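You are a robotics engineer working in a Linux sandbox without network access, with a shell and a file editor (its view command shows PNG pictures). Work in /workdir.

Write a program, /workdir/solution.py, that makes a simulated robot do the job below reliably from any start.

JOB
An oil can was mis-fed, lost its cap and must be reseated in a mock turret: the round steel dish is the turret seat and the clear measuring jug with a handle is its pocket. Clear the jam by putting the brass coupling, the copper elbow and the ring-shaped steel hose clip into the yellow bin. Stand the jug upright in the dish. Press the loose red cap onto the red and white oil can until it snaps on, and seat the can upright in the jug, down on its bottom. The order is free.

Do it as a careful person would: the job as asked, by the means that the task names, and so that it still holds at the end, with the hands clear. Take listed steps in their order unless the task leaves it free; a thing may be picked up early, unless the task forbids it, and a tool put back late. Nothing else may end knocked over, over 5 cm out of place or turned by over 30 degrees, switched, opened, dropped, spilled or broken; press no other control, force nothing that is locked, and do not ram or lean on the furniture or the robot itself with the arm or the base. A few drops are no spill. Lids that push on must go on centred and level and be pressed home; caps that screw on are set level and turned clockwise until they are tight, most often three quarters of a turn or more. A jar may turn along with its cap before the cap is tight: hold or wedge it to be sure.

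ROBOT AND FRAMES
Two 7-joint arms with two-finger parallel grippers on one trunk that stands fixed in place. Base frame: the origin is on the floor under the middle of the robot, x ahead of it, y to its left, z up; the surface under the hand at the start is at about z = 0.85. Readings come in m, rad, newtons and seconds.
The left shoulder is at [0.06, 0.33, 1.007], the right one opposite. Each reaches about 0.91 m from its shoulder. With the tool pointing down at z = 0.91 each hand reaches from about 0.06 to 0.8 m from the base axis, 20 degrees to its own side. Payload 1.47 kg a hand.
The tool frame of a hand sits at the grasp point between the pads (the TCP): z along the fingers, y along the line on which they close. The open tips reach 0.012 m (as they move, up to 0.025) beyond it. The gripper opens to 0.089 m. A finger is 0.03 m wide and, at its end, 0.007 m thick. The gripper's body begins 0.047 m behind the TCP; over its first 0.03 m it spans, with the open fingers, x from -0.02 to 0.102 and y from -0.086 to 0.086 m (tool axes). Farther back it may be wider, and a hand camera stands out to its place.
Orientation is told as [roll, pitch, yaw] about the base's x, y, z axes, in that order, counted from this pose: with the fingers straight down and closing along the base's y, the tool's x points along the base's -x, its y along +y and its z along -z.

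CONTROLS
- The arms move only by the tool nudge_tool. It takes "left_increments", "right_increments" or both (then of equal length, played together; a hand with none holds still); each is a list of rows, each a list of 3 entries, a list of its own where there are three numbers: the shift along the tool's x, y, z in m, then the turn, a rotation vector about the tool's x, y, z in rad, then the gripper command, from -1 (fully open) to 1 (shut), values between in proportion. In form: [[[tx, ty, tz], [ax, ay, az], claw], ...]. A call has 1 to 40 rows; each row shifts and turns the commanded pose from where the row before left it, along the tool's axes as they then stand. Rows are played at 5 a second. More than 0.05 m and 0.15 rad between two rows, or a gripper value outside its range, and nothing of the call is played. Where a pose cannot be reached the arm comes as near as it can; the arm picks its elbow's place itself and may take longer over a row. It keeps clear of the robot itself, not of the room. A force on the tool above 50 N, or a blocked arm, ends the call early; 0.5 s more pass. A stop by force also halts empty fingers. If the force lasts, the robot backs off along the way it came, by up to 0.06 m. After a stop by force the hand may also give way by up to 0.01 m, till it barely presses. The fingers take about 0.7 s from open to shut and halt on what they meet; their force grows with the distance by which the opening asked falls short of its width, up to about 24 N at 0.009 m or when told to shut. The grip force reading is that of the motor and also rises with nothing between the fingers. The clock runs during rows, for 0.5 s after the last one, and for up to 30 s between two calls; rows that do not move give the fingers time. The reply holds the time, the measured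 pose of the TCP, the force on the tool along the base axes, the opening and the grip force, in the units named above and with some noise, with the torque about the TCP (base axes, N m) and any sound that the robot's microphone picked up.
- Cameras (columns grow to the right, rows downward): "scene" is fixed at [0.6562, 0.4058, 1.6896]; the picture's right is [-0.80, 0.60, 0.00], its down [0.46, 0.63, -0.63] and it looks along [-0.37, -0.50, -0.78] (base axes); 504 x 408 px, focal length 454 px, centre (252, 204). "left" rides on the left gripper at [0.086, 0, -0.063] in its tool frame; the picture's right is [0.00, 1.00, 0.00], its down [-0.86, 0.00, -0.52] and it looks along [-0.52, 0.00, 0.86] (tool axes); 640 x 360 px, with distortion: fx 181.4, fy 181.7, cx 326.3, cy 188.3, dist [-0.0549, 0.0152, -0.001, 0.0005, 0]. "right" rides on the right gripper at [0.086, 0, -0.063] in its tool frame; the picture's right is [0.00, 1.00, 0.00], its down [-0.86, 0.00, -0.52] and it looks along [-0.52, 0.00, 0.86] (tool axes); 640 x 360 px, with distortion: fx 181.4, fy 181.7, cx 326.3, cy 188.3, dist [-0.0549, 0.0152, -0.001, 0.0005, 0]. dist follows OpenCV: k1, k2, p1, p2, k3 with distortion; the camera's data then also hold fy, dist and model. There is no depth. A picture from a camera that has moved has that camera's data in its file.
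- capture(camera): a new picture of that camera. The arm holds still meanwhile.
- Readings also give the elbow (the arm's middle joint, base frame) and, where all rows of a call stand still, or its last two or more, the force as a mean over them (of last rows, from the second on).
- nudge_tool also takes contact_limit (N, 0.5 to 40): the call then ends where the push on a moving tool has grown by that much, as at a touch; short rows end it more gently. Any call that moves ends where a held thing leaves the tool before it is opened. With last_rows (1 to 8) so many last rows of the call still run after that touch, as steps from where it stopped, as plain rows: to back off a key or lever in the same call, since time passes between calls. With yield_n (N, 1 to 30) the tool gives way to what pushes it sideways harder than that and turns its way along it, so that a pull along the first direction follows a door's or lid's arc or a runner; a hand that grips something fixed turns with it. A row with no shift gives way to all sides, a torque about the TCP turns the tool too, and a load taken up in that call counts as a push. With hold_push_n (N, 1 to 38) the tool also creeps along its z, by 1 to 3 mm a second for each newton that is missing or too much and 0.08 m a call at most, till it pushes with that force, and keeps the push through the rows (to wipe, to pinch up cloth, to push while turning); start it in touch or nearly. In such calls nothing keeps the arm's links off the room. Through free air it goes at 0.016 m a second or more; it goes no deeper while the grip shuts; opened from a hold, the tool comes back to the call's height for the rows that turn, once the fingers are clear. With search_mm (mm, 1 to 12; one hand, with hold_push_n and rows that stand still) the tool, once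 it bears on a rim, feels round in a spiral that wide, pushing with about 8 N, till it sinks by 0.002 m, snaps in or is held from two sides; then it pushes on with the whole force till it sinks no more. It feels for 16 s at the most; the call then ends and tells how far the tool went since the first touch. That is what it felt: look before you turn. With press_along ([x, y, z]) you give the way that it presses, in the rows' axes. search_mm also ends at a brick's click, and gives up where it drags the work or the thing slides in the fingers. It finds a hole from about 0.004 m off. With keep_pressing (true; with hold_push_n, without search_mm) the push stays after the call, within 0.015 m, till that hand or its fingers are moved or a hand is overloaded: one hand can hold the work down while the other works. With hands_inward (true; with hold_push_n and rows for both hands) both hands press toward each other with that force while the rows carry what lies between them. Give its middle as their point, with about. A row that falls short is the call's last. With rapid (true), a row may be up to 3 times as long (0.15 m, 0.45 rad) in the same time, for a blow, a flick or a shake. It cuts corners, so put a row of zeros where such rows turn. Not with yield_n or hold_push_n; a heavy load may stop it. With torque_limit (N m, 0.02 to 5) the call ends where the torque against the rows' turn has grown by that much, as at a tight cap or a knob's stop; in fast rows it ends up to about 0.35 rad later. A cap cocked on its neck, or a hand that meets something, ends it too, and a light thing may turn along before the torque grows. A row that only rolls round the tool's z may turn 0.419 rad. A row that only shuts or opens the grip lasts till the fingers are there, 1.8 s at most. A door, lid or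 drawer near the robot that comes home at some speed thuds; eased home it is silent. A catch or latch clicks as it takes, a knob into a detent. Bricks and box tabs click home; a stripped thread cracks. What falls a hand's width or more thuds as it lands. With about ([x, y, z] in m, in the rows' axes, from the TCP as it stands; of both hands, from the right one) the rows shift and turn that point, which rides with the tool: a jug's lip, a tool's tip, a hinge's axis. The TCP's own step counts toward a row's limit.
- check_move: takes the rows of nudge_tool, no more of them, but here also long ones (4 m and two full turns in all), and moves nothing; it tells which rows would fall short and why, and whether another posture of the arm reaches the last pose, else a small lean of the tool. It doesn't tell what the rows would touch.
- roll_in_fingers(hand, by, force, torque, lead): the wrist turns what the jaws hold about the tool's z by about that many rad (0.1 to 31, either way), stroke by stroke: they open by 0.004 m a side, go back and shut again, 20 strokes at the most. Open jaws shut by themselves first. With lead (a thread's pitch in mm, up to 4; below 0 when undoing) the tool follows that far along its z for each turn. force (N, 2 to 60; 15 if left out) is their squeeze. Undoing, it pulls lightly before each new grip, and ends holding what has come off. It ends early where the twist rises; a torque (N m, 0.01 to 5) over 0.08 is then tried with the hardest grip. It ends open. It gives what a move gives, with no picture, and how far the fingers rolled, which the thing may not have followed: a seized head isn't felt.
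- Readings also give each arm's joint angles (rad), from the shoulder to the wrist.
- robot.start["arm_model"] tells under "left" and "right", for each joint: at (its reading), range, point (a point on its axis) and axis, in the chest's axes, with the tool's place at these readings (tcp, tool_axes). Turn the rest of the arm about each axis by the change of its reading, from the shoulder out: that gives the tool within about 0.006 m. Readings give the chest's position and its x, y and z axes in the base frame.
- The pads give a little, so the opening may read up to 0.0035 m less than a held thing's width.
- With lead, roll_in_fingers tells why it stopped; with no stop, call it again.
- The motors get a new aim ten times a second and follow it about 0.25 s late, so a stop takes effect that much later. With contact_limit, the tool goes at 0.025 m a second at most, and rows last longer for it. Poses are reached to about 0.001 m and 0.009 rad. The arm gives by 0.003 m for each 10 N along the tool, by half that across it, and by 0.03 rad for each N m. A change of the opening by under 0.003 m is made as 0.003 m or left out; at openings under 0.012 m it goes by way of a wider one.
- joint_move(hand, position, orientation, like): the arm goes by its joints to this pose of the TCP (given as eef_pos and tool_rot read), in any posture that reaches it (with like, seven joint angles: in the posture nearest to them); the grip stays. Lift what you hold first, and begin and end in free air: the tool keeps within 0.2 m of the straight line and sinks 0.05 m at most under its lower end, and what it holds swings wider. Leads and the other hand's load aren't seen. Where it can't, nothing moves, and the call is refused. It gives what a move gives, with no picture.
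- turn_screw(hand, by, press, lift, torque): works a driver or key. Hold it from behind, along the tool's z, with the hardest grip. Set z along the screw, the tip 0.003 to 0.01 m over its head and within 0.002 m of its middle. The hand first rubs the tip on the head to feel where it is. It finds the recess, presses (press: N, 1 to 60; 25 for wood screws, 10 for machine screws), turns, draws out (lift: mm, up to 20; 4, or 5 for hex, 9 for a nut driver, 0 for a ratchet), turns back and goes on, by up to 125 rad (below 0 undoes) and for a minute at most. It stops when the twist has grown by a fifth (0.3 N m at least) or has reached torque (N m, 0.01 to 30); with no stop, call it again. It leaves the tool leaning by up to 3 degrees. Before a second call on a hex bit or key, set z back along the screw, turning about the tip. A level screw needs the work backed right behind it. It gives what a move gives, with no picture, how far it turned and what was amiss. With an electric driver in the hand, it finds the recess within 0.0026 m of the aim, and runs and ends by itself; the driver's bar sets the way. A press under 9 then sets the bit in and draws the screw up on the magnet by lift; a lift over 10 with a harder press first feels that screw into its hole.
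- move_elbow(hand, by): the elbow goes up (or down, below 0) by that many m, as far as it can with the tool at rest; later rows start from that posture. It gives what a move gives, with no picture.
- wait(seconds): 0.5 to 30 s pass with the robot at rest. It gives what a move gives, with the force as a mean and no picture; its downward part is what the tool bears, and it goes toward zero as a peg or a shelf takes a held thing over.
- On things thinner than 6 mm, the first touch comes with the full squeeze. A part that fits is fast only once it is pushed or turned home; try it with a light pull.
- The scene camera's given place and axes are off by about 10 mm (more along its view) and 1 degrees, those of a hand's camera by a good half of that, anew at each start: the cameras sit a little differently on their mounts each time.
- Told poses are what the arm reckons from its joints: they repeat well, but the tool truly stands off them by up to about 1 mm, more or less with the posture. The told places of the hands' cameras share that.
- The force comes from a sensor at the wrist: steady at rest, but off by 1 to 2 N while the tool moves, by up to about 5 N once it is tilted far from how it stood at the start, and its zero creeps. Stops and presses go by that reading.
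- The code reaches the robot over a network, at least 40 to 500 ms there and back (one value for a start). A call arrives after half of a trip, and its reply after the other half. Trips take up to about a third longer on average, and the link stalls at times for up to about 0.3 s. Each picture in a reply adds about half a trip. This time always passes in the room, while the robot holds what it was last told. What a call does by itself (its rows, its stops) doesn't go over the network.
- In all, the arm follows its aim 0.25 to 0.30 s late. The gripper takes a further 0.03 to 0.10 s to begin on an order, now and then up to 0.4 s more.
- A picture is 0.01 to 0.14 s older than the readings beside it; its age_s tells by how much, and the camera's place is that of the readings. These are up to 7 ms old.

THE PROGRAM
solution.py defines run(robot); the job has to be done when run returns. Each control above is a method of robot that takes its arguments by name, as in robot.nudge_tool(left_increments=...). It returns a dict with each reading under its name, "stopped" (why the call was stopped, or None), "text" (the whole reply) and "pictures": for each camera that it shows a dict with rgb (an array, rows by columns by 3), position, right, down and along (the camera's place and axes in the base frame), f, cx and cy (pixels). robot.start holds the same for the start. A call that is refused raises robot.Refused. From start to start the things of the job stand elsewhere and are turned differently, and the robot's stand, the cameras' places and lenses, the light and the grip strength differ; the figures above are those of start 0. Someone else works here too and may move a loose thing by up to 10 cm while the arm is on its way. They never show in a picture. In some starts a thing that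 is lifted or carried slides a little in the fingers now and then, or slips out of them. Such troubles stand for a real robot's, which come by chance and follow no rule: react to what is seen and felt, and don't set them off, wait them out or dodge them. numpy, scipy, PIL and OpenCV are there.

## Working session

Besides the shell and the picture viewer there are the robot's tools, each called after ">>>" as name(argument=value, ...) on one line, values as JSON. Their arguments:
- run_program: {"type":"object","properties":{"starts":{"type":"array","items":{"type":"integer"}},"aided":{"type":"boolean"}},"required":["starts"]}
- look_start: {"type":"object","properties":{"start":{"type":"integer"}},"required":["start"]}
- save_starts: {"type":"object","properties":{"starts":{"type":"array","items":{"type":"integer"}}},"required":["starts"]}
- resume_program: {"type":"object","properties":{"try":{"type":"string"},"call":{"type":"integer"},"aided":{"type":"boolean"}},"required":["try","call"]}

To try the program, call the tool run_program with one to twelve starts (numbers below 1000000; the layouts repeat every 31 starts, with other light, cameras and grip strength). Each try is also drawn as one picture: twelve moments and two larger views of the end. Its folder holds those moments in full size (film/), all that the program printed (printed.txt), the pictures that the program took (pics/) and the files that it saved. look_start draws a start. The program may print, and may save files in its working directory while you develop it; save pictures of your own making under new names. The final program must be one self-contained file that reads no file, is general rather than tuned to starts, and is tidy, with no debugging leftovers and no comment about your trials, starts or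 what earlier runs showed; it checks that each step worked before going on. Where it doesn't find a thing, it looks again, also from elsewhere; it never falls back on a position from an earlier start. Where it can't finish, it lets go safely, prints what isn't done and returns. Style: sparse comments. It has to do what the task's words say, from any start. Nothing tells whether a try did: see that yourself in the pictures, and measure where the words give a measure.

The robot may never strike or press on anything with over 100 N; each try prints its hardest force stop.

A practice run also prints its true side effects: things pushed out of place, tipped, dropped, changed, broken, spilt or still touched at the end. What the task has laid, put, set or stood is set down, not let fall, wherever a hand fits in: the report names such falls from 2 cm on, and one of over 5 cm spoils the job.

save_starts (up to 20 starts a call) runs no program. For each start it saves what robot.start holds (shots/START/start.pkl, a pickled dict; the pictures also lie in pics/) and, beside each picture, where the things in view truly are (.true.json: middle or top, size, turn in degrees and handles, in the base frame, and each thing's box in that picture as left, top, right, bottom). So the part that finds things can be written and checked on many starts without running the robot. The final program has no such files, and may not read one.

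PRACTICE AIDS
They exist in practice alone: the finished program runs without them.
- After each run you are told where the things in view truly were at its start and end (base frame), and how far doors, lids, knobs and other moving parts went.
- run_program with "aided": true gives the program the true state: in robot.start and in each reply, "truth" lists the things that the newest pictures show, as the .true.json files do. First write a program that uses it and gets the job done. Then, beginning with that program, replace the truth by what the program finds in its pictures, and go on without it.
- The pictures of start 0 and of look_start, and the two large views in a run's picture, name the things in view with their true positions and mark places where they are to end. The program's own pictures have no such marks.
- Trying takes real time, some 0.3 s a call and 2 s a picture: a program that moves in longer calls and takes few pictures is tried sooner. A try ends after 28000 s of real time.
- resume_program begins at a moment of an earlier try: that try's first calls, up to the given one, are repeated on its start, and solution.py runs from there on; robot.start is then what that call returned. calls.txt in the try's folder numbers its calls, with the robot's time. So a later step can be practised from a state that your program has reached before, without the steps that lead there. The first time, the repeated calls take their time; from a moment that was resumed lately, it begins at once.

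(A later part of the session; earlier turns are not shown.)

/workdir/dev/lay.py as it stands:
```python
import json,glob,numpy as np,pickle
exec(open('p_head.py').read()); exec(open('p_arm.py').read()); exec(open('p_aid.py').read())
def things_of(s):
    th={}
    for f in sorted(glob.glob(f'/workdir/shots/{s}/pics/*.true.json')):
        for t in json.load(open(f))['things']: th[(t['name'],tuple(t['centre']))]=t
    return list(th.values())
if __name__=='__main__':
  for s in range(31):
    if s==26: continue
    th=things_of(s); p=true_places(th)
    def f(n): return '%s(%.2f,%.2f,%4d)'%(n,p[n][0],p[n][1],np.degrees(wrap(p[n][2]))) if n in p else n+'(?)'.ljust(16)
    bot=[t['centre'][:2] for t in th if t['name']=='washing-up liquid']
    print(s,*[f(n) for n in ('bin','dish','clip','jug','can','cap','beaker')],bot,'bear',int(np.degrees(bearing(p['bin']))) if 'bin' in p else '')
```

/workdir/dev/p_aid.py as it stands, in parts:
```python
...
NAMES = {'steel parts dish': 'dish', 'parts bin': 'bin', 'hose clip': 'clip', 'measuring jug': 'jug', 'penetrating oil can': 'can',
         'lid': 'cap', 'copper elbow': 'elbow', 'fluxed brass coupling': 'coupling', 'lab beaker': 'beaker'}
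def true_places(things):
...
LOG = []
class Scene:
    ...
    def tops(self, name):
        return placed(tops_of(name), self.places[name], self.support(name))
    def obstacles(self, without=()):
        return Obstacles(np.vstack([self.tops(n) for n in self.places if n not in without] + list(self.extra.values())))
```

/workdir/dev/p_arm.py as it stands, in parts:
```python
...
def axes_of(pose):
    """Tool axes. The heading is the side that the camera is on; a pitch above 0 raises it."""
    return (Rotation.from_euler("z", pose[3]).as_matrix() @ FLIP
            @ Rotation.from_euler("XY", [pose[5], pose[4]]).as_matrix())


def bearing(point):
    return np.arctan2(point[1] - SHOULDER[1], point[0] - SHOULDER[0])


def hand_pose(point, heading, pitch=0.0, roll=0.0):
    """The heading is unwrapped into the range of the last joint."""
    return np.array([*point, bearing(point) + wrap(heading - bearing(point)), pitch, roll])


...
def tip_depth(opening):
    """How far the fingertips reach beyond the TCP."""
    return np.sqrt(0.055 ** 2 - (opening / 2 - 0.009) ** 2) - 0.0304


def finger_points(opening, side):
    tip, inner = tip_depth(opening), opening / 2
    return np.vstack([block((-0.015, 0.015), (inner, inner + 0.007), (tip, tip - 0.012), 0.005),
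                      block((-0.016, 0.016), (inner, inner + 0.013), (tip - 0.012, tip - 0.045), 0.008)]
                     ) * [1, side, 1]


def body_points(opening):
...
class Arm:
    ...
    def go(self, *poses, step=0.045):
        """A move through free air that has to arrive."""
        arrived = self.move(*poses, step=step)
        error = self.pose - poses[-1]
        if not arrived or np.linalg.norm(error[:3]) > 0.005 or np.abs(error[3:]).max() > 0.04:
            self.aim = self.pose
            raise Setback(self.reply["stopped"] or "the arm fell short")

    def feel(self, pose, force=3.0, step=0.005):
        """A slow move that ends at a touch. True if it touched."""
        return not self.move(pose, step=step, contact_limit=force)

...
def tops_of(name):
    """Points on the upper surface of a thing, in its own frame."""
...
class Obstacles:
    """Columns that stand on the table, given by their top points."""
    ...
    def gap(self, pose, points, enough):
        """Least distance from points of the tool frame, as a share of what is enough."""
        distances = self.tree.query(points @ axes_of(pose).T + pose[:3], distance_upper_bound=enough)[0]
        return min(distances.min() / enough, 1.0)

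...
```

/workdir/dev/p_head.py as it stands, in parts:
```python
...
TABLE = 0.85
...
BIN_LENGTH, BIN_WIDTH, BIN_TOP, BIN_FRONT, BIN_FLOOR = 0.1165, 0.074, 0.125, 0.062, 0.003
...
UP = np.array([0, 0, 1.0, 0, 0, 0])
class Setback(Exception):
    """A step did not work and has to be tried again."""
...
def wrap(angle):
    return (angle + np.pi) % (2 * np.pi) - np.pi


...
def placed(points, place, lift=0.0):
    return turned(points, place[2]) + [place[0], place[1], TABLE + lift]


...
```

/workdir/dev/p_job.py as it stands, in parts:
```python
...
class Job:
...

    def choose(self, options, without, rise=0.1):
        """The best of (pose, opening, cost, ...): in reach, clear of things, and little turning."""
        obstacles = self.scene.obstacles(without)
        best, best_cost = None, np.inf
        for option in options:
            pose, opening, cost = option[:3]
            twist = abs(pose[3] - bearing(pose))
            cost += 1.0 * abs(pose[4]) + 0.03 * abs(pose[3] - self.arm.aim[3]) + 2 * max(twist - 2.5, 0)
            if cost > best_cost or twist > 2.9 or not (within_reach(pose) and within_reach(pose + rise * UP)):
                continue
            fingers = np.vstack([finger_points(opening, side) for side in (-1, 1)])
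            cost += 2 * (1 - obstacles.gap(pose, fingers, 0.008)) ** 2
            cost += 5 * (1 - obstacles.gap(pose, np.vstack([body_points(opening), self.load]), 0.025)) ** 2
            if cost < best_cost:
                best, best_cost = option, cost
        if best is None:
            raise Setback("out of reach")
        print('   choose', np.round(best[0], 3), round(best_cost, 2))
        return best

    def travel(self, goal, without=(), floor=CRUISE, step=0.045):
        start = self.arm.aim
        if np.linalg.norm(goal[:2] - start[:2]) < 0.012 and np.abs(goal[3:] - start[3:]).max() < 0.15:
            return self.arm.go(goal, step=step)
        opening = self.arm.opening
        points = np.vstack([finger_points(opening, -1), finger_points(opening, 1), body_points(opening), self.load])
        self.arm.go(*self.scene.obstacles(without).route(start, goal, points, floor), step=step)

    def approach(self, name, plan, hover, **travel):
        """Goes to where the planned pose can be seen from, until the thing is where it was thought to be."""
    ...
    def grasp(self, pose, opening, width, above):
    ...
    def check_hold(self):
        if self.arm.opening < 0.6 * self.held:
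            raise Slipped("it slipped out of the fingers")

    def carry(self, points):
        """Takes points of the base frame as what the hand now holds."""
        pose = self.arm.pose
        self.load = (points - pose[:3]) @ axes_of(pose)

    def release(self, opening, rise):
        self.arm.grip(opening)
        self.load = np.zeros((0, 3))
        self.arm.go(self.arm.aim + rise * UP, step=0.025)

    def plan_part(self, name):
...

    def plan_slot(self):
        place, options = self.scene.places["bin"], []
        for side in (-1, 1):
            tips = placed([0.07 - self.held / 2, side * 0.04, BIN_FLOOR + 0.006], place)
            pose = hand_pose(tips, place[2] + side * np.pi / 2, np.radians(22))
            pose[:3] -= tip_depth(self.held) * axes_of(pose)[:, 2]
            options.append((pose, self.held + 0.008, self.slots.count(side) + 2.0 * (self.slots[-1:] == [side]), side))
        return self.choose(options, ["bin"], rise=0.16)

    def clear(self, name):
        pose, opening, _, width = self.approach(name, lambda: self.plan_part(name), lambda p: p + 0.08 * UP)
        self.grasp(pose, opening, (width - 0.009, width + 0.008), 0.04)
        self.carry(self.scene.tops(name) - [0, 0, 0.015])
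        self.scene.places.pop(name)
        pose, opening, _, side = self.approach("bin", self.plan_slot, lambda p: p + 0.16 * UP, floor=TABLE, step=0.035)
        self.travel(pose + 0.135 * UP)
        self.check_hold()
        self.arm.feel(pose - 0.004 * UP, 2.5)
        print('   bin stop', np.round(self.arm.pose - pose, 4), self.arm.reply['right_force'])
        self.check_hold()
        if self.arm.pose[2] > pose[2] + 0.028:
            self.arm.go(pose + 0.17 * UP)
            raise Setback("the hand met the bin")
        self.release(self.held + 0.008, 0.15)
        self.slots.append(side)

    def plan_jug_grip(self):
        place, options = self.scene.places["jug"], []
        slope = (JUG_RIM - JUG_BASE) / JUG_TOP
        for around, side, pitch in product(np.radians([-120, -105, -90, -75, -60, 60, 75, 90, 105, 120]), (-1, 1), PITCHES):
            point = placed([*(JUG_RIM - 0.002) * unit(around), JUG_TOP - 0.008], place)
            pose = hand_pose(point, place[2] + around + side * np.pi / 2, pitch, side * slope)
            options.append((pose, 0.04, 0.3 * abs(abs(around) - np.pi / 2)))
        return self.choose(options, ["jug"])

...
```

```bash
cd /workdir/dev; python3 - <<'EOF'
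import re
s=open('p_job.py').read()
old=s[s.index("    def plan_slot(self):"):s.index("    def plan_jug_grip(self):")]
new='''    def plan_slot(self):
        """A free spot on the bin's floor. The hand leans so that its camera stays over the wall."""
        place, options = self.scene.places["bin"], []
        for along, across, side, skew, pitch in product(
                (0.02, 0.035, 0.048, 0.06), (0.02, 0.03, 0.04), (-1, 1), np.radians([-30, -15, 0, 15, 30]), np.radians([22, 30])):
            spot = np.array([along, side * across])
            pose = hand_pose(placed([*spot, BIN_FLOOR + 0.006], place), place[2] + side * (np.pi / 2 + skew), pitch)
            pose[:3] -= tip_depth(self.held) * axes_of(pose)[:, 2]
            crowding = sum(height * max(1 - np.linalg.norm(spot - taken) / 0.06, 0) for taken, height in self.slots)
            options.append((pose, self.held + 0.008, 150 * crowding + 40 * max(0.05 - along, 0), spot))
        return self.choose(options, [], rise=0.16, room=0.016)

    def clear(self, name):
        pose, opening, _, width = self.approach(name, lambda: self.plan_part(name), lambda p: p + 0.08 * UP)
        self.grasp(pose, opening, (width - 0.009, width + 0.008), 0.04)
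        self.carry(self.scene.tops(name) - [0, 0, 0.005])
        self.scene.places.pop(name)
        pose, opening, _, spot = self.approach("bin", self.plan_slot, lambda p: p + 0.16 * UP, floor=TABLE, step=0.035)
        self.travel(pose + 0.135 * UP)
        self.check_hold()
        self.arm.feel(pose - 0.004 * UP, 2.5)
        print('   bin stop', spot, np.round(self.arm.pose - pose, 4), self.arm.reply['right_force'])
        self.check_hold()
        if self.arm.pose[2] > pose[2] + 0.04:
            self.arm.go(pose + 0.17 * UP)
            raise Setback("the hand met the bin")
        self.release(self.held + 0.008, 0.15)
        self.slots.append((spot, tops_of(name)[:, 2].max()))

'''
s=s.replace(old,new)
s=s.replace("def choose(self, options, without, rise=0.1):","def choose(self, options, without, rise=0.1, room=0.025):")
s=s.replace("self.load]), 0.025)) ** 2","self.load]), room)) ** 2")
s=s.replace("        for option in options:\n","        for option in sorted(options, key=lambda option: option[2]):\n")
open('p_job.py','w').write(s)
a=open('p_aid.py').read()
a+='''
_play = Arm.play
_last = {}
def _watch(self, rows, **o):
    try:
        return _play(self, rows, **o)
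    finally:
        for t in self.reply.get('truth', []):
            n = NAMES.get(t['name'])
            if n in (None, 'bin'): continue
            c = np.array(t['centre'])
            if n in _last and np.linalg.norm(c - _last[n]) > 0.008 and abs(c[2] - _last[n][2]) < 0.003 and np.linalg.norm(c[:2] - self.pose[:2]) > 0.1:
                print('   WATCH', n, _last[n], '->', c, 't', self.reply['time'], 'hand', np.round(self.pose[:3], 2))
            _last[n] = c
Arm.play = _watch
'''
open('p_aid.py','w').write(a)
EOF
cat > simplan.py <<'EOF'
import time,sys
exec(open('lay.py').read().split("if __name__")[0]); exec(open('p_job.py').read())
for s in range(31):
    if s==26: continue
    j=Job.__new__(Job); j.scene=Scene.__new__(Scene); j.scene.places=true_places(things_of(s)); j.scene.extra={}
    j.arm=Arm.__new__(Arm); j.arm.aim=np.zeros(6); j.slots=[]
    out=[]
    import io,contextlib
    t=time.time()
    for name in ('clip','elbow','coupling'):
        j.load=np.zeros((0,3))
        b=io.StringIO()
        with contextlib.redirect_stdout(b):
            pose,op,_,w=j.plan_part(name); j.held=w; j.arm.aim=pose
            j.load=(j.scene.tops(name)-[0,0,.005]-pose[:3])@axes_of(pose); j.scene.places.pop(name)
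            p,_,c,spot=j.plan_slot(); j.slots.append((spot,tops_of(name)[:,2].max())); j.arm.aim=p
        ob=j.scene.obstacles([])
        g=ob.gap(p,np.vstack([body_points(w+.008),finger_points(w+.008,1),finger_points(w+.008,-1)]),0.1)*100
        out.append('%s %s skew %d pitch %d gap %.0f/%.0f tw %d|'%(name[:3],spot,np.degrees(abs(wrap(p[3]-j.scene.places['bin'][2])))-90,np.degrees(p[4]),g,ob.gap(p,j.load,0.1)*100,np.degrees(p[3]-bearing(p))))
    print(s,*out,round(time.time()-t,1))
EOF
python3 simplan.py
```

```text
0 cli [ 0.06 -0.04] skew -14 pitch 22 gap 3/5 tw -48| elb [0.035 0.04 ] skew 0 pitch 22 gap 4/13 tw 110| cou [ 0.035 -0.04 ] skew 0 pitch 22 gap 4/17 tw -61| 1.8
1 cli [ 0.048 -0.04 ] skew 0 pitch 22 gap 3/13 tw -1| elb [0.06 0.03] skew -29 pitch 22 gap 2/15 tw 145| cou [ 0.06 -0.04] skew 0 pitch 22 gap 2/2 tw -4| 1.3
2 cli [0.048 0.04 ] skew 0 pitch 22 gap 3/10 tw 110| elb [ 0.035 -0.04 ] skew 0 pitch 22 gap 4/13 tw -59| cou [0.06 0.04] skew -29 pitch 22 gap 3/2 tw 80| 1.8
3 cli [0.048 0.04 ] skew 0 pitch 22 gap 3/4 tw 99| elb [ 0.035 -0.04 ] skew 0 pitch 22 gap 4/13 tw -72| cou [0.06 0.04] skew -29 pitch 22 gap 3/2 tw 69| 1.8
4 cli [0.048 0.04 ] skew 0 pitch 22 gap 3/3 tw 107| elb [ 0.048 -0.03 ] skew 0 pitch 22 gap 2/8 tw -65| cou [0.06 0.04] skew -30 pitch 22 gap 3/2 tw 77| 1.7
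5 cli [0.048 0.04 ] skew 0 pitch 22 gap 3/4 tw 53| elb [ 0.035 -0.04 ] skew 0 pitch 22 gap 4/13 tw -120| cou [0.06 0.04] skew -29 pitch 22 gap 3/2 tw 23| 2.2
6 cli [ 0.048 -0.04 ] skew 0 pitch 22 gap 3/13 tw 31| elb [0.035 0.04 ] skew 0 pitch 22 gap 4/13 tw -140| cou [ 0.06 -0.04] skew 0 pitch 22 gap 2/2 tw 30| 1.4
7 cli [ 0.048 -0.04 ] skew 0 pitch 22 gap 3/5 tw -72| elb [0.035 0.04 ] skew 0 pitch 22 gap 4/13 tw 100| cou [ 0.06 -0.04] skew -29 pitch 22 gap 3/2 tw -42| 1.9
8 cli [ 0.048 -0.04 ] skew 0 pitch 22 gap 3/13 tw 18| elb [0.035 0.04 ] skew 0 pitch 22 gap 4/13 tw -155| cou [ 0.06 -0.04] skew 0 pitch 22 gap 2/2 tw 17| 1.4
9 cli [0.048 0.04 ] skew 0 pitch 22 gap 3/13 tw 99| elb [ 0.035 -0.04 ] skew 0 pitch 22 gap 4/13 tw -71| cou [0.06 0.04] skew -30 pitch 22 gap 3/2 tw 69| 2.0
10 cli [ 0.06 -0.04] skew -15 pitch 22 gap 3/3 tw -26| elb [0.048 0.03 ] skew 0 pitch 22 gap 2/8 tw 134| cou [ 0.048 -0.04 ] skew 0 pitch 22 gap 4/2 tw -40| 2.0
11 cli [0.048 0.04 ] skew 0 pitch 22 gap 3/13 tw 102| elb [ 0.048 -0.03 ] skew 0 pitch 22 gap 2/8 tw -69| cou [0.035 0.04 ] skew 0 pitch 22 gap 4/17 tw 102| 2.1
12 cli [ 0.06 -0.04] skew -14 pitch 22 gap 3/5 tw -144| elb [0.035 0.04 ] skew 0 pitch 22 gap 4/13 tw 14| cou [ 0.048 -0.04 ] skew -29 pitch 22 gap 3/2 tw -131| 2.0
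13 cli [0.06 0.04] skew 0 pitch 22 gap 2/2 tw 102| elb [ 0.048 -0.03 ] skew 0 pitch 22 gap 2/8 tw -69| cou [0.048 0.04 ] skew 0 pitch 22 gap 4/2 tw 102| 1.8
14 cli [ 0.048 -0.04 ] skew 0 pitch 22 gap 3/10 tw -73| elb [0.035 0.04 ] skew 0 pitch 22 gap 4/13 tw 100| cou [ 0.06 -0.04] skew -29 pitch 22 gap 3/2 tw -43| 1.9
15 cli [ 0.048 -0.04 ] skew 0 pitch 22 gap 3/13 tw 37| elb [0.048 0.03 ] skew 0 pitch 22 gap 2/8 tw -137| cou [ 0.06 -0.04] skew 0 pitch 22 gap 2/2 tw 35| 1.8
16 cli [0.06 0.04] skew -14 pitch 22 gap 3/2 tw 96| elb [ 0.048 -0.03 ] skew 0 pitch 22 gap 2/8 tw -60| cou [0.048 0.04 ] skew 0 pitch 22 gap 4/2 tw 111| 2.0
17 cli [ 0.048 -0.04 ] skew 0 pitch 22 gap 3/4 tw -64| elb [0.048 0.03 ] skew 0 pitch 22 gap 2/8 tw 108| cou [ 0.06 -0.04] skew -29 pitch 22 gap 3/2 tw -35| 2.0
18 cli [ 0.06 -0.04] skew -15 pitch 22 gap 3/3 tw -54| elb [0.048 0.03 ] skew 0 pitch 22 gap 2/8 tw 103| cou [ 0.048 -0.04 ] skew 0 pitch 22 gap 4/2 tw -68| 1.9
19 cli [0.048 0.04 ] skew 0 pitch 22 gap 3/13 tw 109| elb [ 0.035 -0.04 ] skew 0 pitch 22 gap 4/13 tw -62| cou [0.06 0.04] skew -30 pitch 22 gap 3/2 tw 78| 1.8
20 cli [0.048 0.04 ] skew 0 pitch 22 gap 3/15 tw 27| elb [ 0.06 -0.04] skew -29 pitch 22 gap 4/19 tw -115| cou [0.06 0.04] skew 0 pitch 22 gap 2/2 tw 29| 1.8
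21 cli [ 0.048 -0.04 ] skew 0 pitch 22 gap 3/4 tw 20| elb [0.048 0.03 ] skew 0 pitch 22 gap 2/8 tw -155| cou [ 0.06 -0.04] skew 0 pitch 22 gap 2/2 tw 18| 1.4
22 cli [ 0.06 -0.04] skew -15 pitch 22 gap 3/3 tw -48| elb [0.035 0.04 ] skew 0 pitch 22 gap 4/13 tw 110| cou [ 0.048 -0.04 ] skew 0 pitch 22 gap 4/2 tw -62| 1.6
23 cli [0.048 0.04 ] skew 0 pitch 22 gap 3/13 tw 102| elb [ 0.035 -0.04 ] skew 0 pitch 22 gap 4/13 tw -67| cou [0.06 0.04] skew -29 pitch 22 gap 3/2 tw 72| 1.7
24 cli [ 0.06 -0.04] skew -15 pitch 22 gap 3/2 tw -54| elb [0.035 0.04 ] skew 0 pitch 22 gap 4/13 tw 102| cou [ 0.035 -0.04 ] skew 0 pitch 22 gap 4/17 tw -68| 1.8
25 cli [0.06 0.04] skew -14 pitch 22 gap 3/3 tw 33| elb [ 0.048 -0.03 ] skew 0 pitch 22 gap 2/8 tw -127| cou [0.048 0.04 ] skew 0 pitch 22 gap 4/2 tw 47| 2.0
27 cli [ 0.035 -0.04 ] skew 0 pitch 22 gap 4/10 tw -60| elb [0.035 0.04 ] skew 0 pitch 22 gap 4/13 tw 110| cou [ 0.06 -0.04] skew -29 pitch 22 gap 3/2 tw -32| 1.6
28 cli [ 0.048 -0.04 ] skew 0 pitch 22 gap 3/5 tw 10| elb [0.035 0.04 ] skew 0 pitch 22 gap 4/13 tw -163| cou [ 0.06 -0.04] skew 0 pitch 22 gap 2/2 tw 8| 1.3
29 cli [ 0.048 -0.04 ] skew 0 pitch 22 gap 3/4 tw -63| elb [0.035 0.04 ] skew 0 pitch 22 gap 4/13 tw 108| cou [ 0.06 -0.04] skew -29 pitch 22 gap 3/2 tw -34| 1.8
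30 cli [0.048 0.04 ] skew 0 pitch 22 gap 3/5 tw 102| elb [ 0.035 -0.04 ] skew 0 pitch 22 gap 4/13 tw -67| cou [0.06 0.04] skew -29 pitch 22 gap 3/2 tw 71| 1.7
```

```bash
cd /workdir/dev; cat > simgap.py <<'EOF'
exec(open('lay.py').read().split("if __name__")[0])
place=np.array([0.4,-0.5,0.]); ob=Obstacles(placed(tops_of('bin'),place))
for held in (0.025,0.041):
 for along in (0.03,0.05):
  print('held',held,'along',along)
  for pitch in (18,22,26,30,34):
    row=[]
    for v in (0.02,0.03,0.04,0.045,0.05):
        pose=hand_pose(placed([along,v,BIN_FLOOR+0.01],place),np.pi/2,np.radians(pitch)); pose[:3]-=tip_depth(held)*axes_of(pose)[:,2]
        P=np.vstack([body_points(held+.008),finger_points(held+.008,1),finger_points(held+.008,-1)])
        d=ob.tree.query(P@axes_of(pose).T+pose[:3])[0]; k=d.argmin()
        row.append('%4.0f %-22s'%(d[k]*1000,np.round(P[k]*1000).astype(int)))
    print(pitch,*row)
EOF
python3 simgap.py
```

```text
held 0.025 along 0.03
18    1 [-56 -20 -99]             5 [ 80 -17 -72]            13 [ 80 -17 -72]            11 [ 15 -20  24]             6 [ 15 -20  24]         
22    0 [-47 -20 -99]             0 [ -56  -20 -110]          4 [ -56  -20 -122]          9 [ -56  -20 -122]          7 [ 15 -20  24]         
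26    0 [ -39  -20 -110]          1 [ -47  -20 -110]          1 [ -56  -20 -110]          1 [ -56  -20 -122]          6 [ -56  -20 -122]      
30    1 [-39 -20 -99]             1 [-56 -20 -87]             1 [ -47  -20 -122]          1 [ -47  -20 -122]          1 [ -56  -20 -122]      
34    1 [-33  55 -95]             1 [ -30  -20 -110]          0 [ -39  -20 -122]          1 [ -39  -20 -122]          1 [ -56  -20 -110]      
held 0.025 along 0.05
18    1 [-56 -20 -99]             5 [ 80 -17 -72]             9 [-12  59 -40]             9 [-12  59 -40]             6 [ 15 -16  24]         
22    1 [-47 -20 -99]             1 [ -56  -20 -110]          4 [ -56  -20 -122]          7 [-12  59 -40]             7 [ 15 -16  24]         
26    0 [ -39  -20 -110]          1 [ -47  -20 -110]          1 [ -56  -20 -110]          1 [ -56  -20 -122]          5 [-12  59 -40]         
30    1 [-39 -20 -99]             1 [-56 -20 -87]             1 [ -47  -20 -122]          1 [ -47  -20 -122]          1 [ -56  -20 -122]      
34    1 [-33  11 -95]             1 [ -30  -20 -110]          0 [ -39  -20 -122]          1 [ -39  -20 -122]          1 [ -56  -20 -110]      
held 0.041 along 0.03
18    2 [-56 -20 -99]             4 [ 80 -17 -72]            13 [ 80 -17 -72]            11 [ 15 -28  22]             6 [ 15 -28  22]         
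22    1 [-47 -20 -99]             1 [ -56  -20 -110]          4 [ -56  -20 -122]          9 [ -56  -20 -122]          7 [ 15 -28  22]         
26    1 [ -39  -20 -110]          1 [ -47  -20 -110]          1 [ -56  -20 -110]          2 [ -56  -20 -122]          6 [ -56  -20 -122]      
30    1 [ -30  -20 -110]          1 [-56 -20 -87]             1 [ -56  -20 -110]          0 [ -56  -20 -110]          2 [ -56  -20 -122]      
34    1 [-33  55 -95]             1 [-39 -20 -99]             0 [ -47  -20 -110]          1 [ -47  -20 -110]          1 [ -56  -20 -110]      
held 0.041 along 0.05
18    2 [-56 -20 -99]             4 [ 80 -17 -72]             5 [-12  60 -37]             5 [-12  60 -37]             6 [-12  60 -37]         
22    1 [-47 -20 -99]             1 [ -56  -20 -110]          3 [-12  60 -37]             4 [-12  60 -37]             4 [-12  60 -37]         
26    1 [ -39  -20 -110]          1 [ -47  -20 -110]          1 [ -56  -20 -110]          2 [ -56  -20 -122]          3 [-12  60 -37]         
30    1 [ -30  -20 -110]          1 [-56 -20 -87]             1 [ -56  -20 -110]          1 [ -56  -20 -110]          2 [-12  67 -42]         
34    1 [-33  11 -95]             1 [-39 -20 -99]             1 [ -47  -20 -110]          1 [ -47  -20 -110]          1 [ -56  -20 -110]      
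```

```bash
cd /workdir/dev; sed -i 's/for pitch in (18,22,26,30,34)/for pitch in (12,14,16,18,20)/; s/for v in (0.02,0.03,0.04,0.045,0.05)/for v in (0.03,0.035,0.04,0.043,0.046)/; s/for along in (0.03,0.05)/for along in (0.035,0.045)/' simgap.py; python3 simgap.py; python3 -c "
import pickle
s=pickle.load(open('/workdir/shots/0/start.pkl','rb')); print(s['arm_model']['right'])"
```

```text
held 0.025 along 0.035
12   12 [ 70 -17 -87]            13 [ 70 -17 -87]            15 [ 15 -16  24]            12 [ 15 -16  24]             9 [ 15 -16  24]         
14   10 [ 80 -17 -72]            13 [ 70 -17 -87]            15 [ 70 -17 -87]            13 [ 15 -16  24]            10 [ 15 -16  24]         
16    7 [ 80 -17 -72]            12 [ 80 -17 -72]            15 [ 70 -17 -87]            13 [ 15 -16  24]            10 [ 15 -16  24]         
18    5 [ 80 -17 -72]             9 [ 80 -17 -72]            13 [ 80 -17 -72]            13 [ 15 -16  24]            10 [ 15 -16  24]         
20    1 [ -56   10 -110]          6 [ -56   10 -110]         10 [ -56   10 -122]         12 [ -56   10 -122]         10 [ 15 -16  24]         
held 0.025 along 0.045
12   12 [ 70  17 -87]            13 [ 70  17 -87]            14 [-12  59 -40]            12 [15 20 24]                9 [15 20 24]            
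14   10 [ 80  17 -72]            13 [ 70  17 -87]            14 [-12  59 -40]            13 [15 20 24]               10 [15 20 24]            
16    7 [ 80  17 -72]            12 [ 80  17 -72]            13 [-12  59 -40]            13 [15 20 24]               10 [15 20 24]            
18    5 [ 80  17 -72]             9 [ 80  17 -72]            12 [-12  59 -40]            12 [-12  59 -40]            10 [15 20 24]            
20    1 [ -56   20 -110]          6 [ -56   20 -110]         10 [ -56   20 -122]         11 [-12  59 -40]            10 [15 20 24]            
held 0.041 along 0.035
12   11 [ 70 -17 -87]            12 [ 70 -17 -87]            16 [ 15 -24  22]            13 [ 15 -24  22]            10 [ 15 -24  22]         
14   11 [ 80 -17 -72]            12 [ 70 -17 -87]            14 [ 70 -17 -87]            13 [ 15 -24  22]            10 [ 15 -24  22]         
16    7 [ 80 -17 -72]            12 [ 80 -17 -72]            14 [ 70 -17 -87]            13 [ 15 -24  22]            10 [ 15 -24  22]         
18    4 [ 80 -17 -72]             8 [ 80 -17 -72]            13 [ 80 -17 -72]            13 [ 15 -24  22]            10 [ 15 -24  22]         
20    2 [ -56   10 -110]          6 [ -56   10 -122]          9 [ -56   10 -122]         12 [ -56   10 -122]         10 [ 15 -24  22]         
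held 0.041 along 0.045
12   11 [-12  60 -37]            11 [-12  60 -37]            11 [-12  60 -37]            11 [-12  60 -37]            10 [15 28 22]            
14   10 [-12  60 -37]            10 [-12  60 -37]            10 [-12  60 -37]            10 [-12  60 -37]            10 [15 28 22]            
16    7 [ 80  17 -72]             9 [-12  60 -37]            10 [-12  60 -37]             9 [-12  60 -37]             9 [-12  60 -37]         
18    4 [ 80  17 -72]             8 [ 80  17 -72]             9 [-12  60 -37]             9 [-12  60 -37]             9 [-12  60 -37]         
20    2 [ -56   20 -110]          6 [ -56   20 -122]          8 [-12  67 -42]             8 [-12  67 -42]             8 [-12  60 -37]         
{'at': [1.3638, -0.89797, -0.55536, 1.81497, -0.49323, 2.08689, -2.40663], 'range': [[-3.05433, 3.05433], [-2.02458, 2.05949], [-3.05433, 3.05433], [-0.05236, 3.15905], [-3.05433, 3.05433], [-1.65806, 3.10669], [-3.05433, 3.05433]], 'point': [[0.06, -0.33, 0.0], [0.06, -0.33, 0.0], [0.0129, -0.5542, 0.1826], [0.0457, -0.5327, 0.2175], [0.2663, -0.383, 0.4461], [0.2663, -0.383, 0.4461], [0.3227, -0.3319, 0.3491]], 'axis': [[0.0, 0.0, 1.0], [-0.9787, 0.2055, 0.0], [-0.1607, -0.7653, 0.6233], [-0.7641, 0.4962, 0.4123], [0.6451, 0.5828, 0.4942], [-0.6707, 0.7418, 0.0008], [0.0, 0.001, -1.0]], 'slides': [False, False, False, False, False, False, False], 'tcp': [0.3227, -0.3318, 0.1993], 'tool_axes': [[-1.0, 0.0, 0.0], [0.0, 1.0, 0.001], [0.0, 0.001, -1.0]]}
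```

```bash
cd /workdir/dev; python3 - <<'EOF'
s=open('p_job.py').read()
s=s.replace("(0.02, 0.035, 0.048, 0.06), (0.02, 0.03, 0.04), (-1, 1), np.radians([-30, -15, 0, 15, 30]), np.radians([22, 30])):",
"(0.03, 0.04, 0.05, 0.06), (0.025, 0.038), (-1, 1), np.radians([-30, -15, 0, 15, 30]), np.radians([13, 18])):")
s=s.replace("BIN_FLOOR + 0.006], place)","BIN_FLOOR + 0.01], place)")
s=s.replace("self.arm.feel(pose - 0.004 * UP, 2.5)","self.arm.feel(pose - 0.008 * UP, 2.5)")
s=s.replace("150 * crowding + 40 * max(0.05 - along, 0)","120 * crowding + 30 * max(0.05 - along, 0)")
s=s.replace("""            cost += 2 * (1 - obstacles.gap(pose, fingers, 0.008)) ** 2
            cost += 5 * (1 - obstacles.gap(pose, np.vstack([body_points(opening), self.load]), room)) ** 2
""","""            cost += 2 * (1 - obstacles.gap(pose, np.vstack([fingers, self.load]), 0.008)) ** 2
            gap = obstacles.gap(pose, body_points(opening), room)
            cost += 5 * (1 - gap) ** 2 + 30 * max(0.25 - gap, 0)
""")
s=s.replace("room=0.016)","room=0.014)")
open('p_job.py','w').write(s)
EOF
python3 simplan.py
```

```text
0 cli [ 0.05  -0.038] skew -15 pitch 13 gap 10/5 tw -47| elb [0.05  0.038] skew -14 pitch 13 gap 9/10 tw 94| cou [ 0.03  -0.038] skew 0 pitch 13 gap 13/18 tw -61| 0.7
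1 cli [ 0.05  -0.038] skew -14 pitch 13 gap 10/13 tw 13| elb [0.05  0.038] skew -14 pitch 13 gap 9/3 tw 162| cou [ 0.04  -0.038] skew 0 pitch 13 gap 14/4 tw 0| 0.7
2 cli [0.05  0.038] skew -14 pitch 13 gap 10/12 tw 95| elb [ 0.05  -0.038] skew -14 pitch 13 gap 9/9 tw -45| cou [0.04  0.038] skew 0 pitch 13 gap 14/4 tw 111| 0.8
3 cli [0.05  0.038] skew -14 pitch 13 gap 10/5 tw 84| elb [ 0.05  -0.038] skew -15 pitch 13 gap 9/9 tw -57| cou [0.04  0.038] skew 0 pitch 13 gap 14/4 tw 99| 0.7
4 cli [0.05  0.038] skew -14 pitch 13 gap 10/6 tw 92| elb [ 0.04  -0.025] skew 0 pitch 13 gap 8/13 tw -65| cou [0.04  0.038] skew 0 pitch 13 gap 14/4 tw 107| 0.9
5 cli [0.05  0.038] skew -14 pitch 13 gap 10/5 tw 38| elb [ 0.05  -0.038] skew -15 pitch 13 gap 9/9 tw -104| cou [0.04  0.038] skew 0 pitch 13 gap 14/4 tw 52| 0.7
6 cli [ 0.05  -0.038] skew -14 pitch 13 gap 10/13 tw 46| elb [0.04  0.038] skew 0 pitch 13 gap 12/15 tw -141| cou [ 0.04  -0.038] skew 0 pitch 13 gap 14/4 tw 32| 0.7
7 cli [ 0.04  -0.038] skew 0 pitch 13 gap 13/5 tw -71| elb [0.05  0.038] skew -14 pitch 13 gap 9/10 tw 85| cou [ 0.05  -0.038] skew -15 pitch 13 gap 11/3 tw -56| 1.0
8 cli [ 0.05  -0.038] skew -15 pitch 13 gap 10/13 tw 33| elb [0.04  0.025] skew 0 pitch 13 gap 8/13 tw -157| cou [ 0.04  -0.038] skew 0 pitch 13 gap 14/4 tw 19| 0.7
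9 cli [0.05  0.038] skew -14 pitch 13 gap 10/13 tw 84| elb [ 0.05  -0.038] skew -15 pitch 13 gap 9/9 tw -56| cou [0.04  0.038] skew 0 pitch 13 gap 14/4 tw 99| 0.6
10 cli [ 0.05  -0.025] skew 0 pitch 13 gap 8/13 tw -41| elb [0.05  0.038] skew -14 pitch 13 gap 9/3 tw 118| cou [ 0.04  -0.038] skew 0 pitch 13 gap 14/4 tw -39| 0.8
11 cli [0.05  0.038] skew -14 pitch 13 gap 10/13 tw 87| elb [ 0.04  -0.025] skew 0 pitch 13 gap 8/13 tw -69| cou [0.03  0.038] skew 0 pitch 13 gap 13/18 tw 102| 0.9
12 cli [ 0.05  -0.038] skew -14 pitch 13 gap 10/5 tw -146| elb [0.05  0.038] skew -14 pitch 13 gap 9/10 tw 1| cou [ 0.04  -0.038] skew -14 pitch 13 gap 11/4 tw -147| 0.8
13 cli [ 0.04  -0.038] skew 0 pitch 13 gap 13/4 tw -67| elb [0.05  0.038] skew -14 pitch 13 gap 9/10 tw 87| cou [ 0.05  -0.038] skew -15 pitch 13 gap 11/3 tw -53| 0.7
14 cli [ 0.05  -0.038] skew -15 pitch 13 gap 10/12 tw -58| elb [0.05  0.038] skew -15 pitch 13 gap 9/10 tw 85| cou [ 0.04  -0.038] skew 0 pitch 13 gap 14/4 tw -73| 0.5
15 cli [ 0.05  -0.038] skew -14 pitch 13 gap 10/13 tw 51| elb [0.05  0.038] skew -14 pitch 13 gap 9/3 tw -151| cou [ 0.04  -0.038] skew 0 pitch 13 gap 14/4 tw 37| 0.6
16 cli [0.05  0.038] skew -14 pitch 13 gap 10/3 tw 96| elb [ 0.04  -0.025] skew 0 pitch 13 gap 8/13 tw -60| cou [0.04  0.038] skew 0 pitch 13 gap 14/4 tw 112| 1.0
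17 cli [0.05  0.038] skew -14 pitch 13 gap 10/5 tw 92| elb [ 0.04  -0.025] skew 0 pitch 13 gap 8/13 tw -65| cou [0.04  0.038] skew 0 pitch 13 gap 14/4 tw 107| 0.9
18 cli [ 0.05  -0.025] skew 0 pitch 13 gap 8/13 tw -70| elb [0.05  0.038] skew -14 pitch 13 gap 9/3 tw 87| cou [ 0.04  -0.038] skew 0 pitch 13 gap 14/4 tw -67| 0.7
19 cli [0.05  0.038] skew -15 pitch 13 gap 10/13 tw 94| elb [ 0.05  -0.038] skew -15 pitch 13 gap 9/9 tw -48| cou [0.04  0.038] skew 0 pitch 13 gap 14/4 tw 109| 0.6
20 cli [ 0.05  -0.038] skew -15 pitch 13 gap 10/18 tw -131| elb [0.05  0.038] skew -14 pitch 13 gap 12/0 tw 12| cou [ 0.04  -0.038] skew 0 pitch 13 gap 14/4 tw -147| 1.2
21 cli [ 0.05  -0.038] skew -14 pitch 13 gap 10/4 tw 35| elb [0.04  0.025] skew 0 pitch 13 gap 8/13 tw -154| cou [ 0.04  -0.038] skew 0 pitch 13 gap 14/4 tw 21| 0.9
22 cli [ 0.05  -0.025] skew 0 pitch 13 gap 8/13 tw -63| elb [0.05  0.038] skew -14 pitch 13 gap 9/10 tw 94| cou [ 0.04  -0.038] skew 0 pitch 13 gap 14/4 tw -61| 0.6
23 cli [0.05  0.038] skew -14 pitch 13 gap 10/13 tw 87| elb [ 0.05  -0.038] skew -15 pitch 13 gap 9/9 tw -53| cou [0.04  0.038] skew 0 pitch 13 gap 14/4 tw 102| 0.5
24 cli [ 0.05  -0.025] skew 0 pitch 13 gap 8/12 tw -70| elb [0.05  0.038] skew -14 pitch 13 gap 9/10 tw 86| cou [ 0.03  -0.038] skew 0 pitch 13 gap 13/18 tw -67| 0.8
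25 cli [0.05  0.025] skew 0 pitch 13 gap 8/13 tw 48| elb [ 0.04  -0.025] skew 0 pitch 13 gap 8/13 tw -127| cou [0.04  0.038] skew 0 pitch 13 gap 14/4 tw 46| 1.1
27 cli [ 0.05  -0.038] skew -15 pitch 13 gap 9/9 tw -46| elb [0.05  0.038] skew -14 pitch 13 gap 9/10 tw 94| cou [ 0.04  -0.038] skew 0 pitch 13 gap 14/4 tw -61| 0.7
28 cli [ 0.04  -0.038] skew 0 pitch 13 gap 13/5 tw 11| elb [0.03  0.038] skew 14 pitch 13 gap 9/9 tw -147| cou [ 0.05  -0.038] skew -14 pitch 13 gap 11/3 tw 25| 0.6
29 cli [0.05  0.038] skew -14 pitch 13 gap 10/5 tw 92| elb [ 0.04  -0.025] skew 0 pitch 13 gap 8/13 tw -64| cou [0.04  0.038] skew 0 pitch 13 gap 14/4 tw 108| 0.9
30 cli [0.04  0.038] skew 0 pitch 13 gap 13/5 tw 102| elb [ 0.05  -0.038] skew -14 pitch 13 gap 9/9 tw -53| cou [0.05  0.038] skew -14 pitch 13 gap 11/3 tw 87| 0.9
```

```bash
cd /workdir/dev; cat > p_tail_aid.py <<'EOF'

_run = run
_out = []
def print(*a):
    _out.append(' '.join(str(x) for x in a))
def run(robot):
    try:
        _run(robot)
    finally:
        pickle.dump(LOG, open('log.pkl', 'wb'))
        open('dbg.txt', 'w').write('\n'.join(_out) + '\n')
EOF
cat p_head.py p_arm.py p_aid.py p_job.py p_tail_aid.py > ../solution.py; python3 -c "import ast;ast.parse(open('../solution.py').read())"; df -h /workdir | tail -1; du -sh ../runs
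```

```text
/dev/vda        252G  1.7G   80G   3% /
197M	../runs
```

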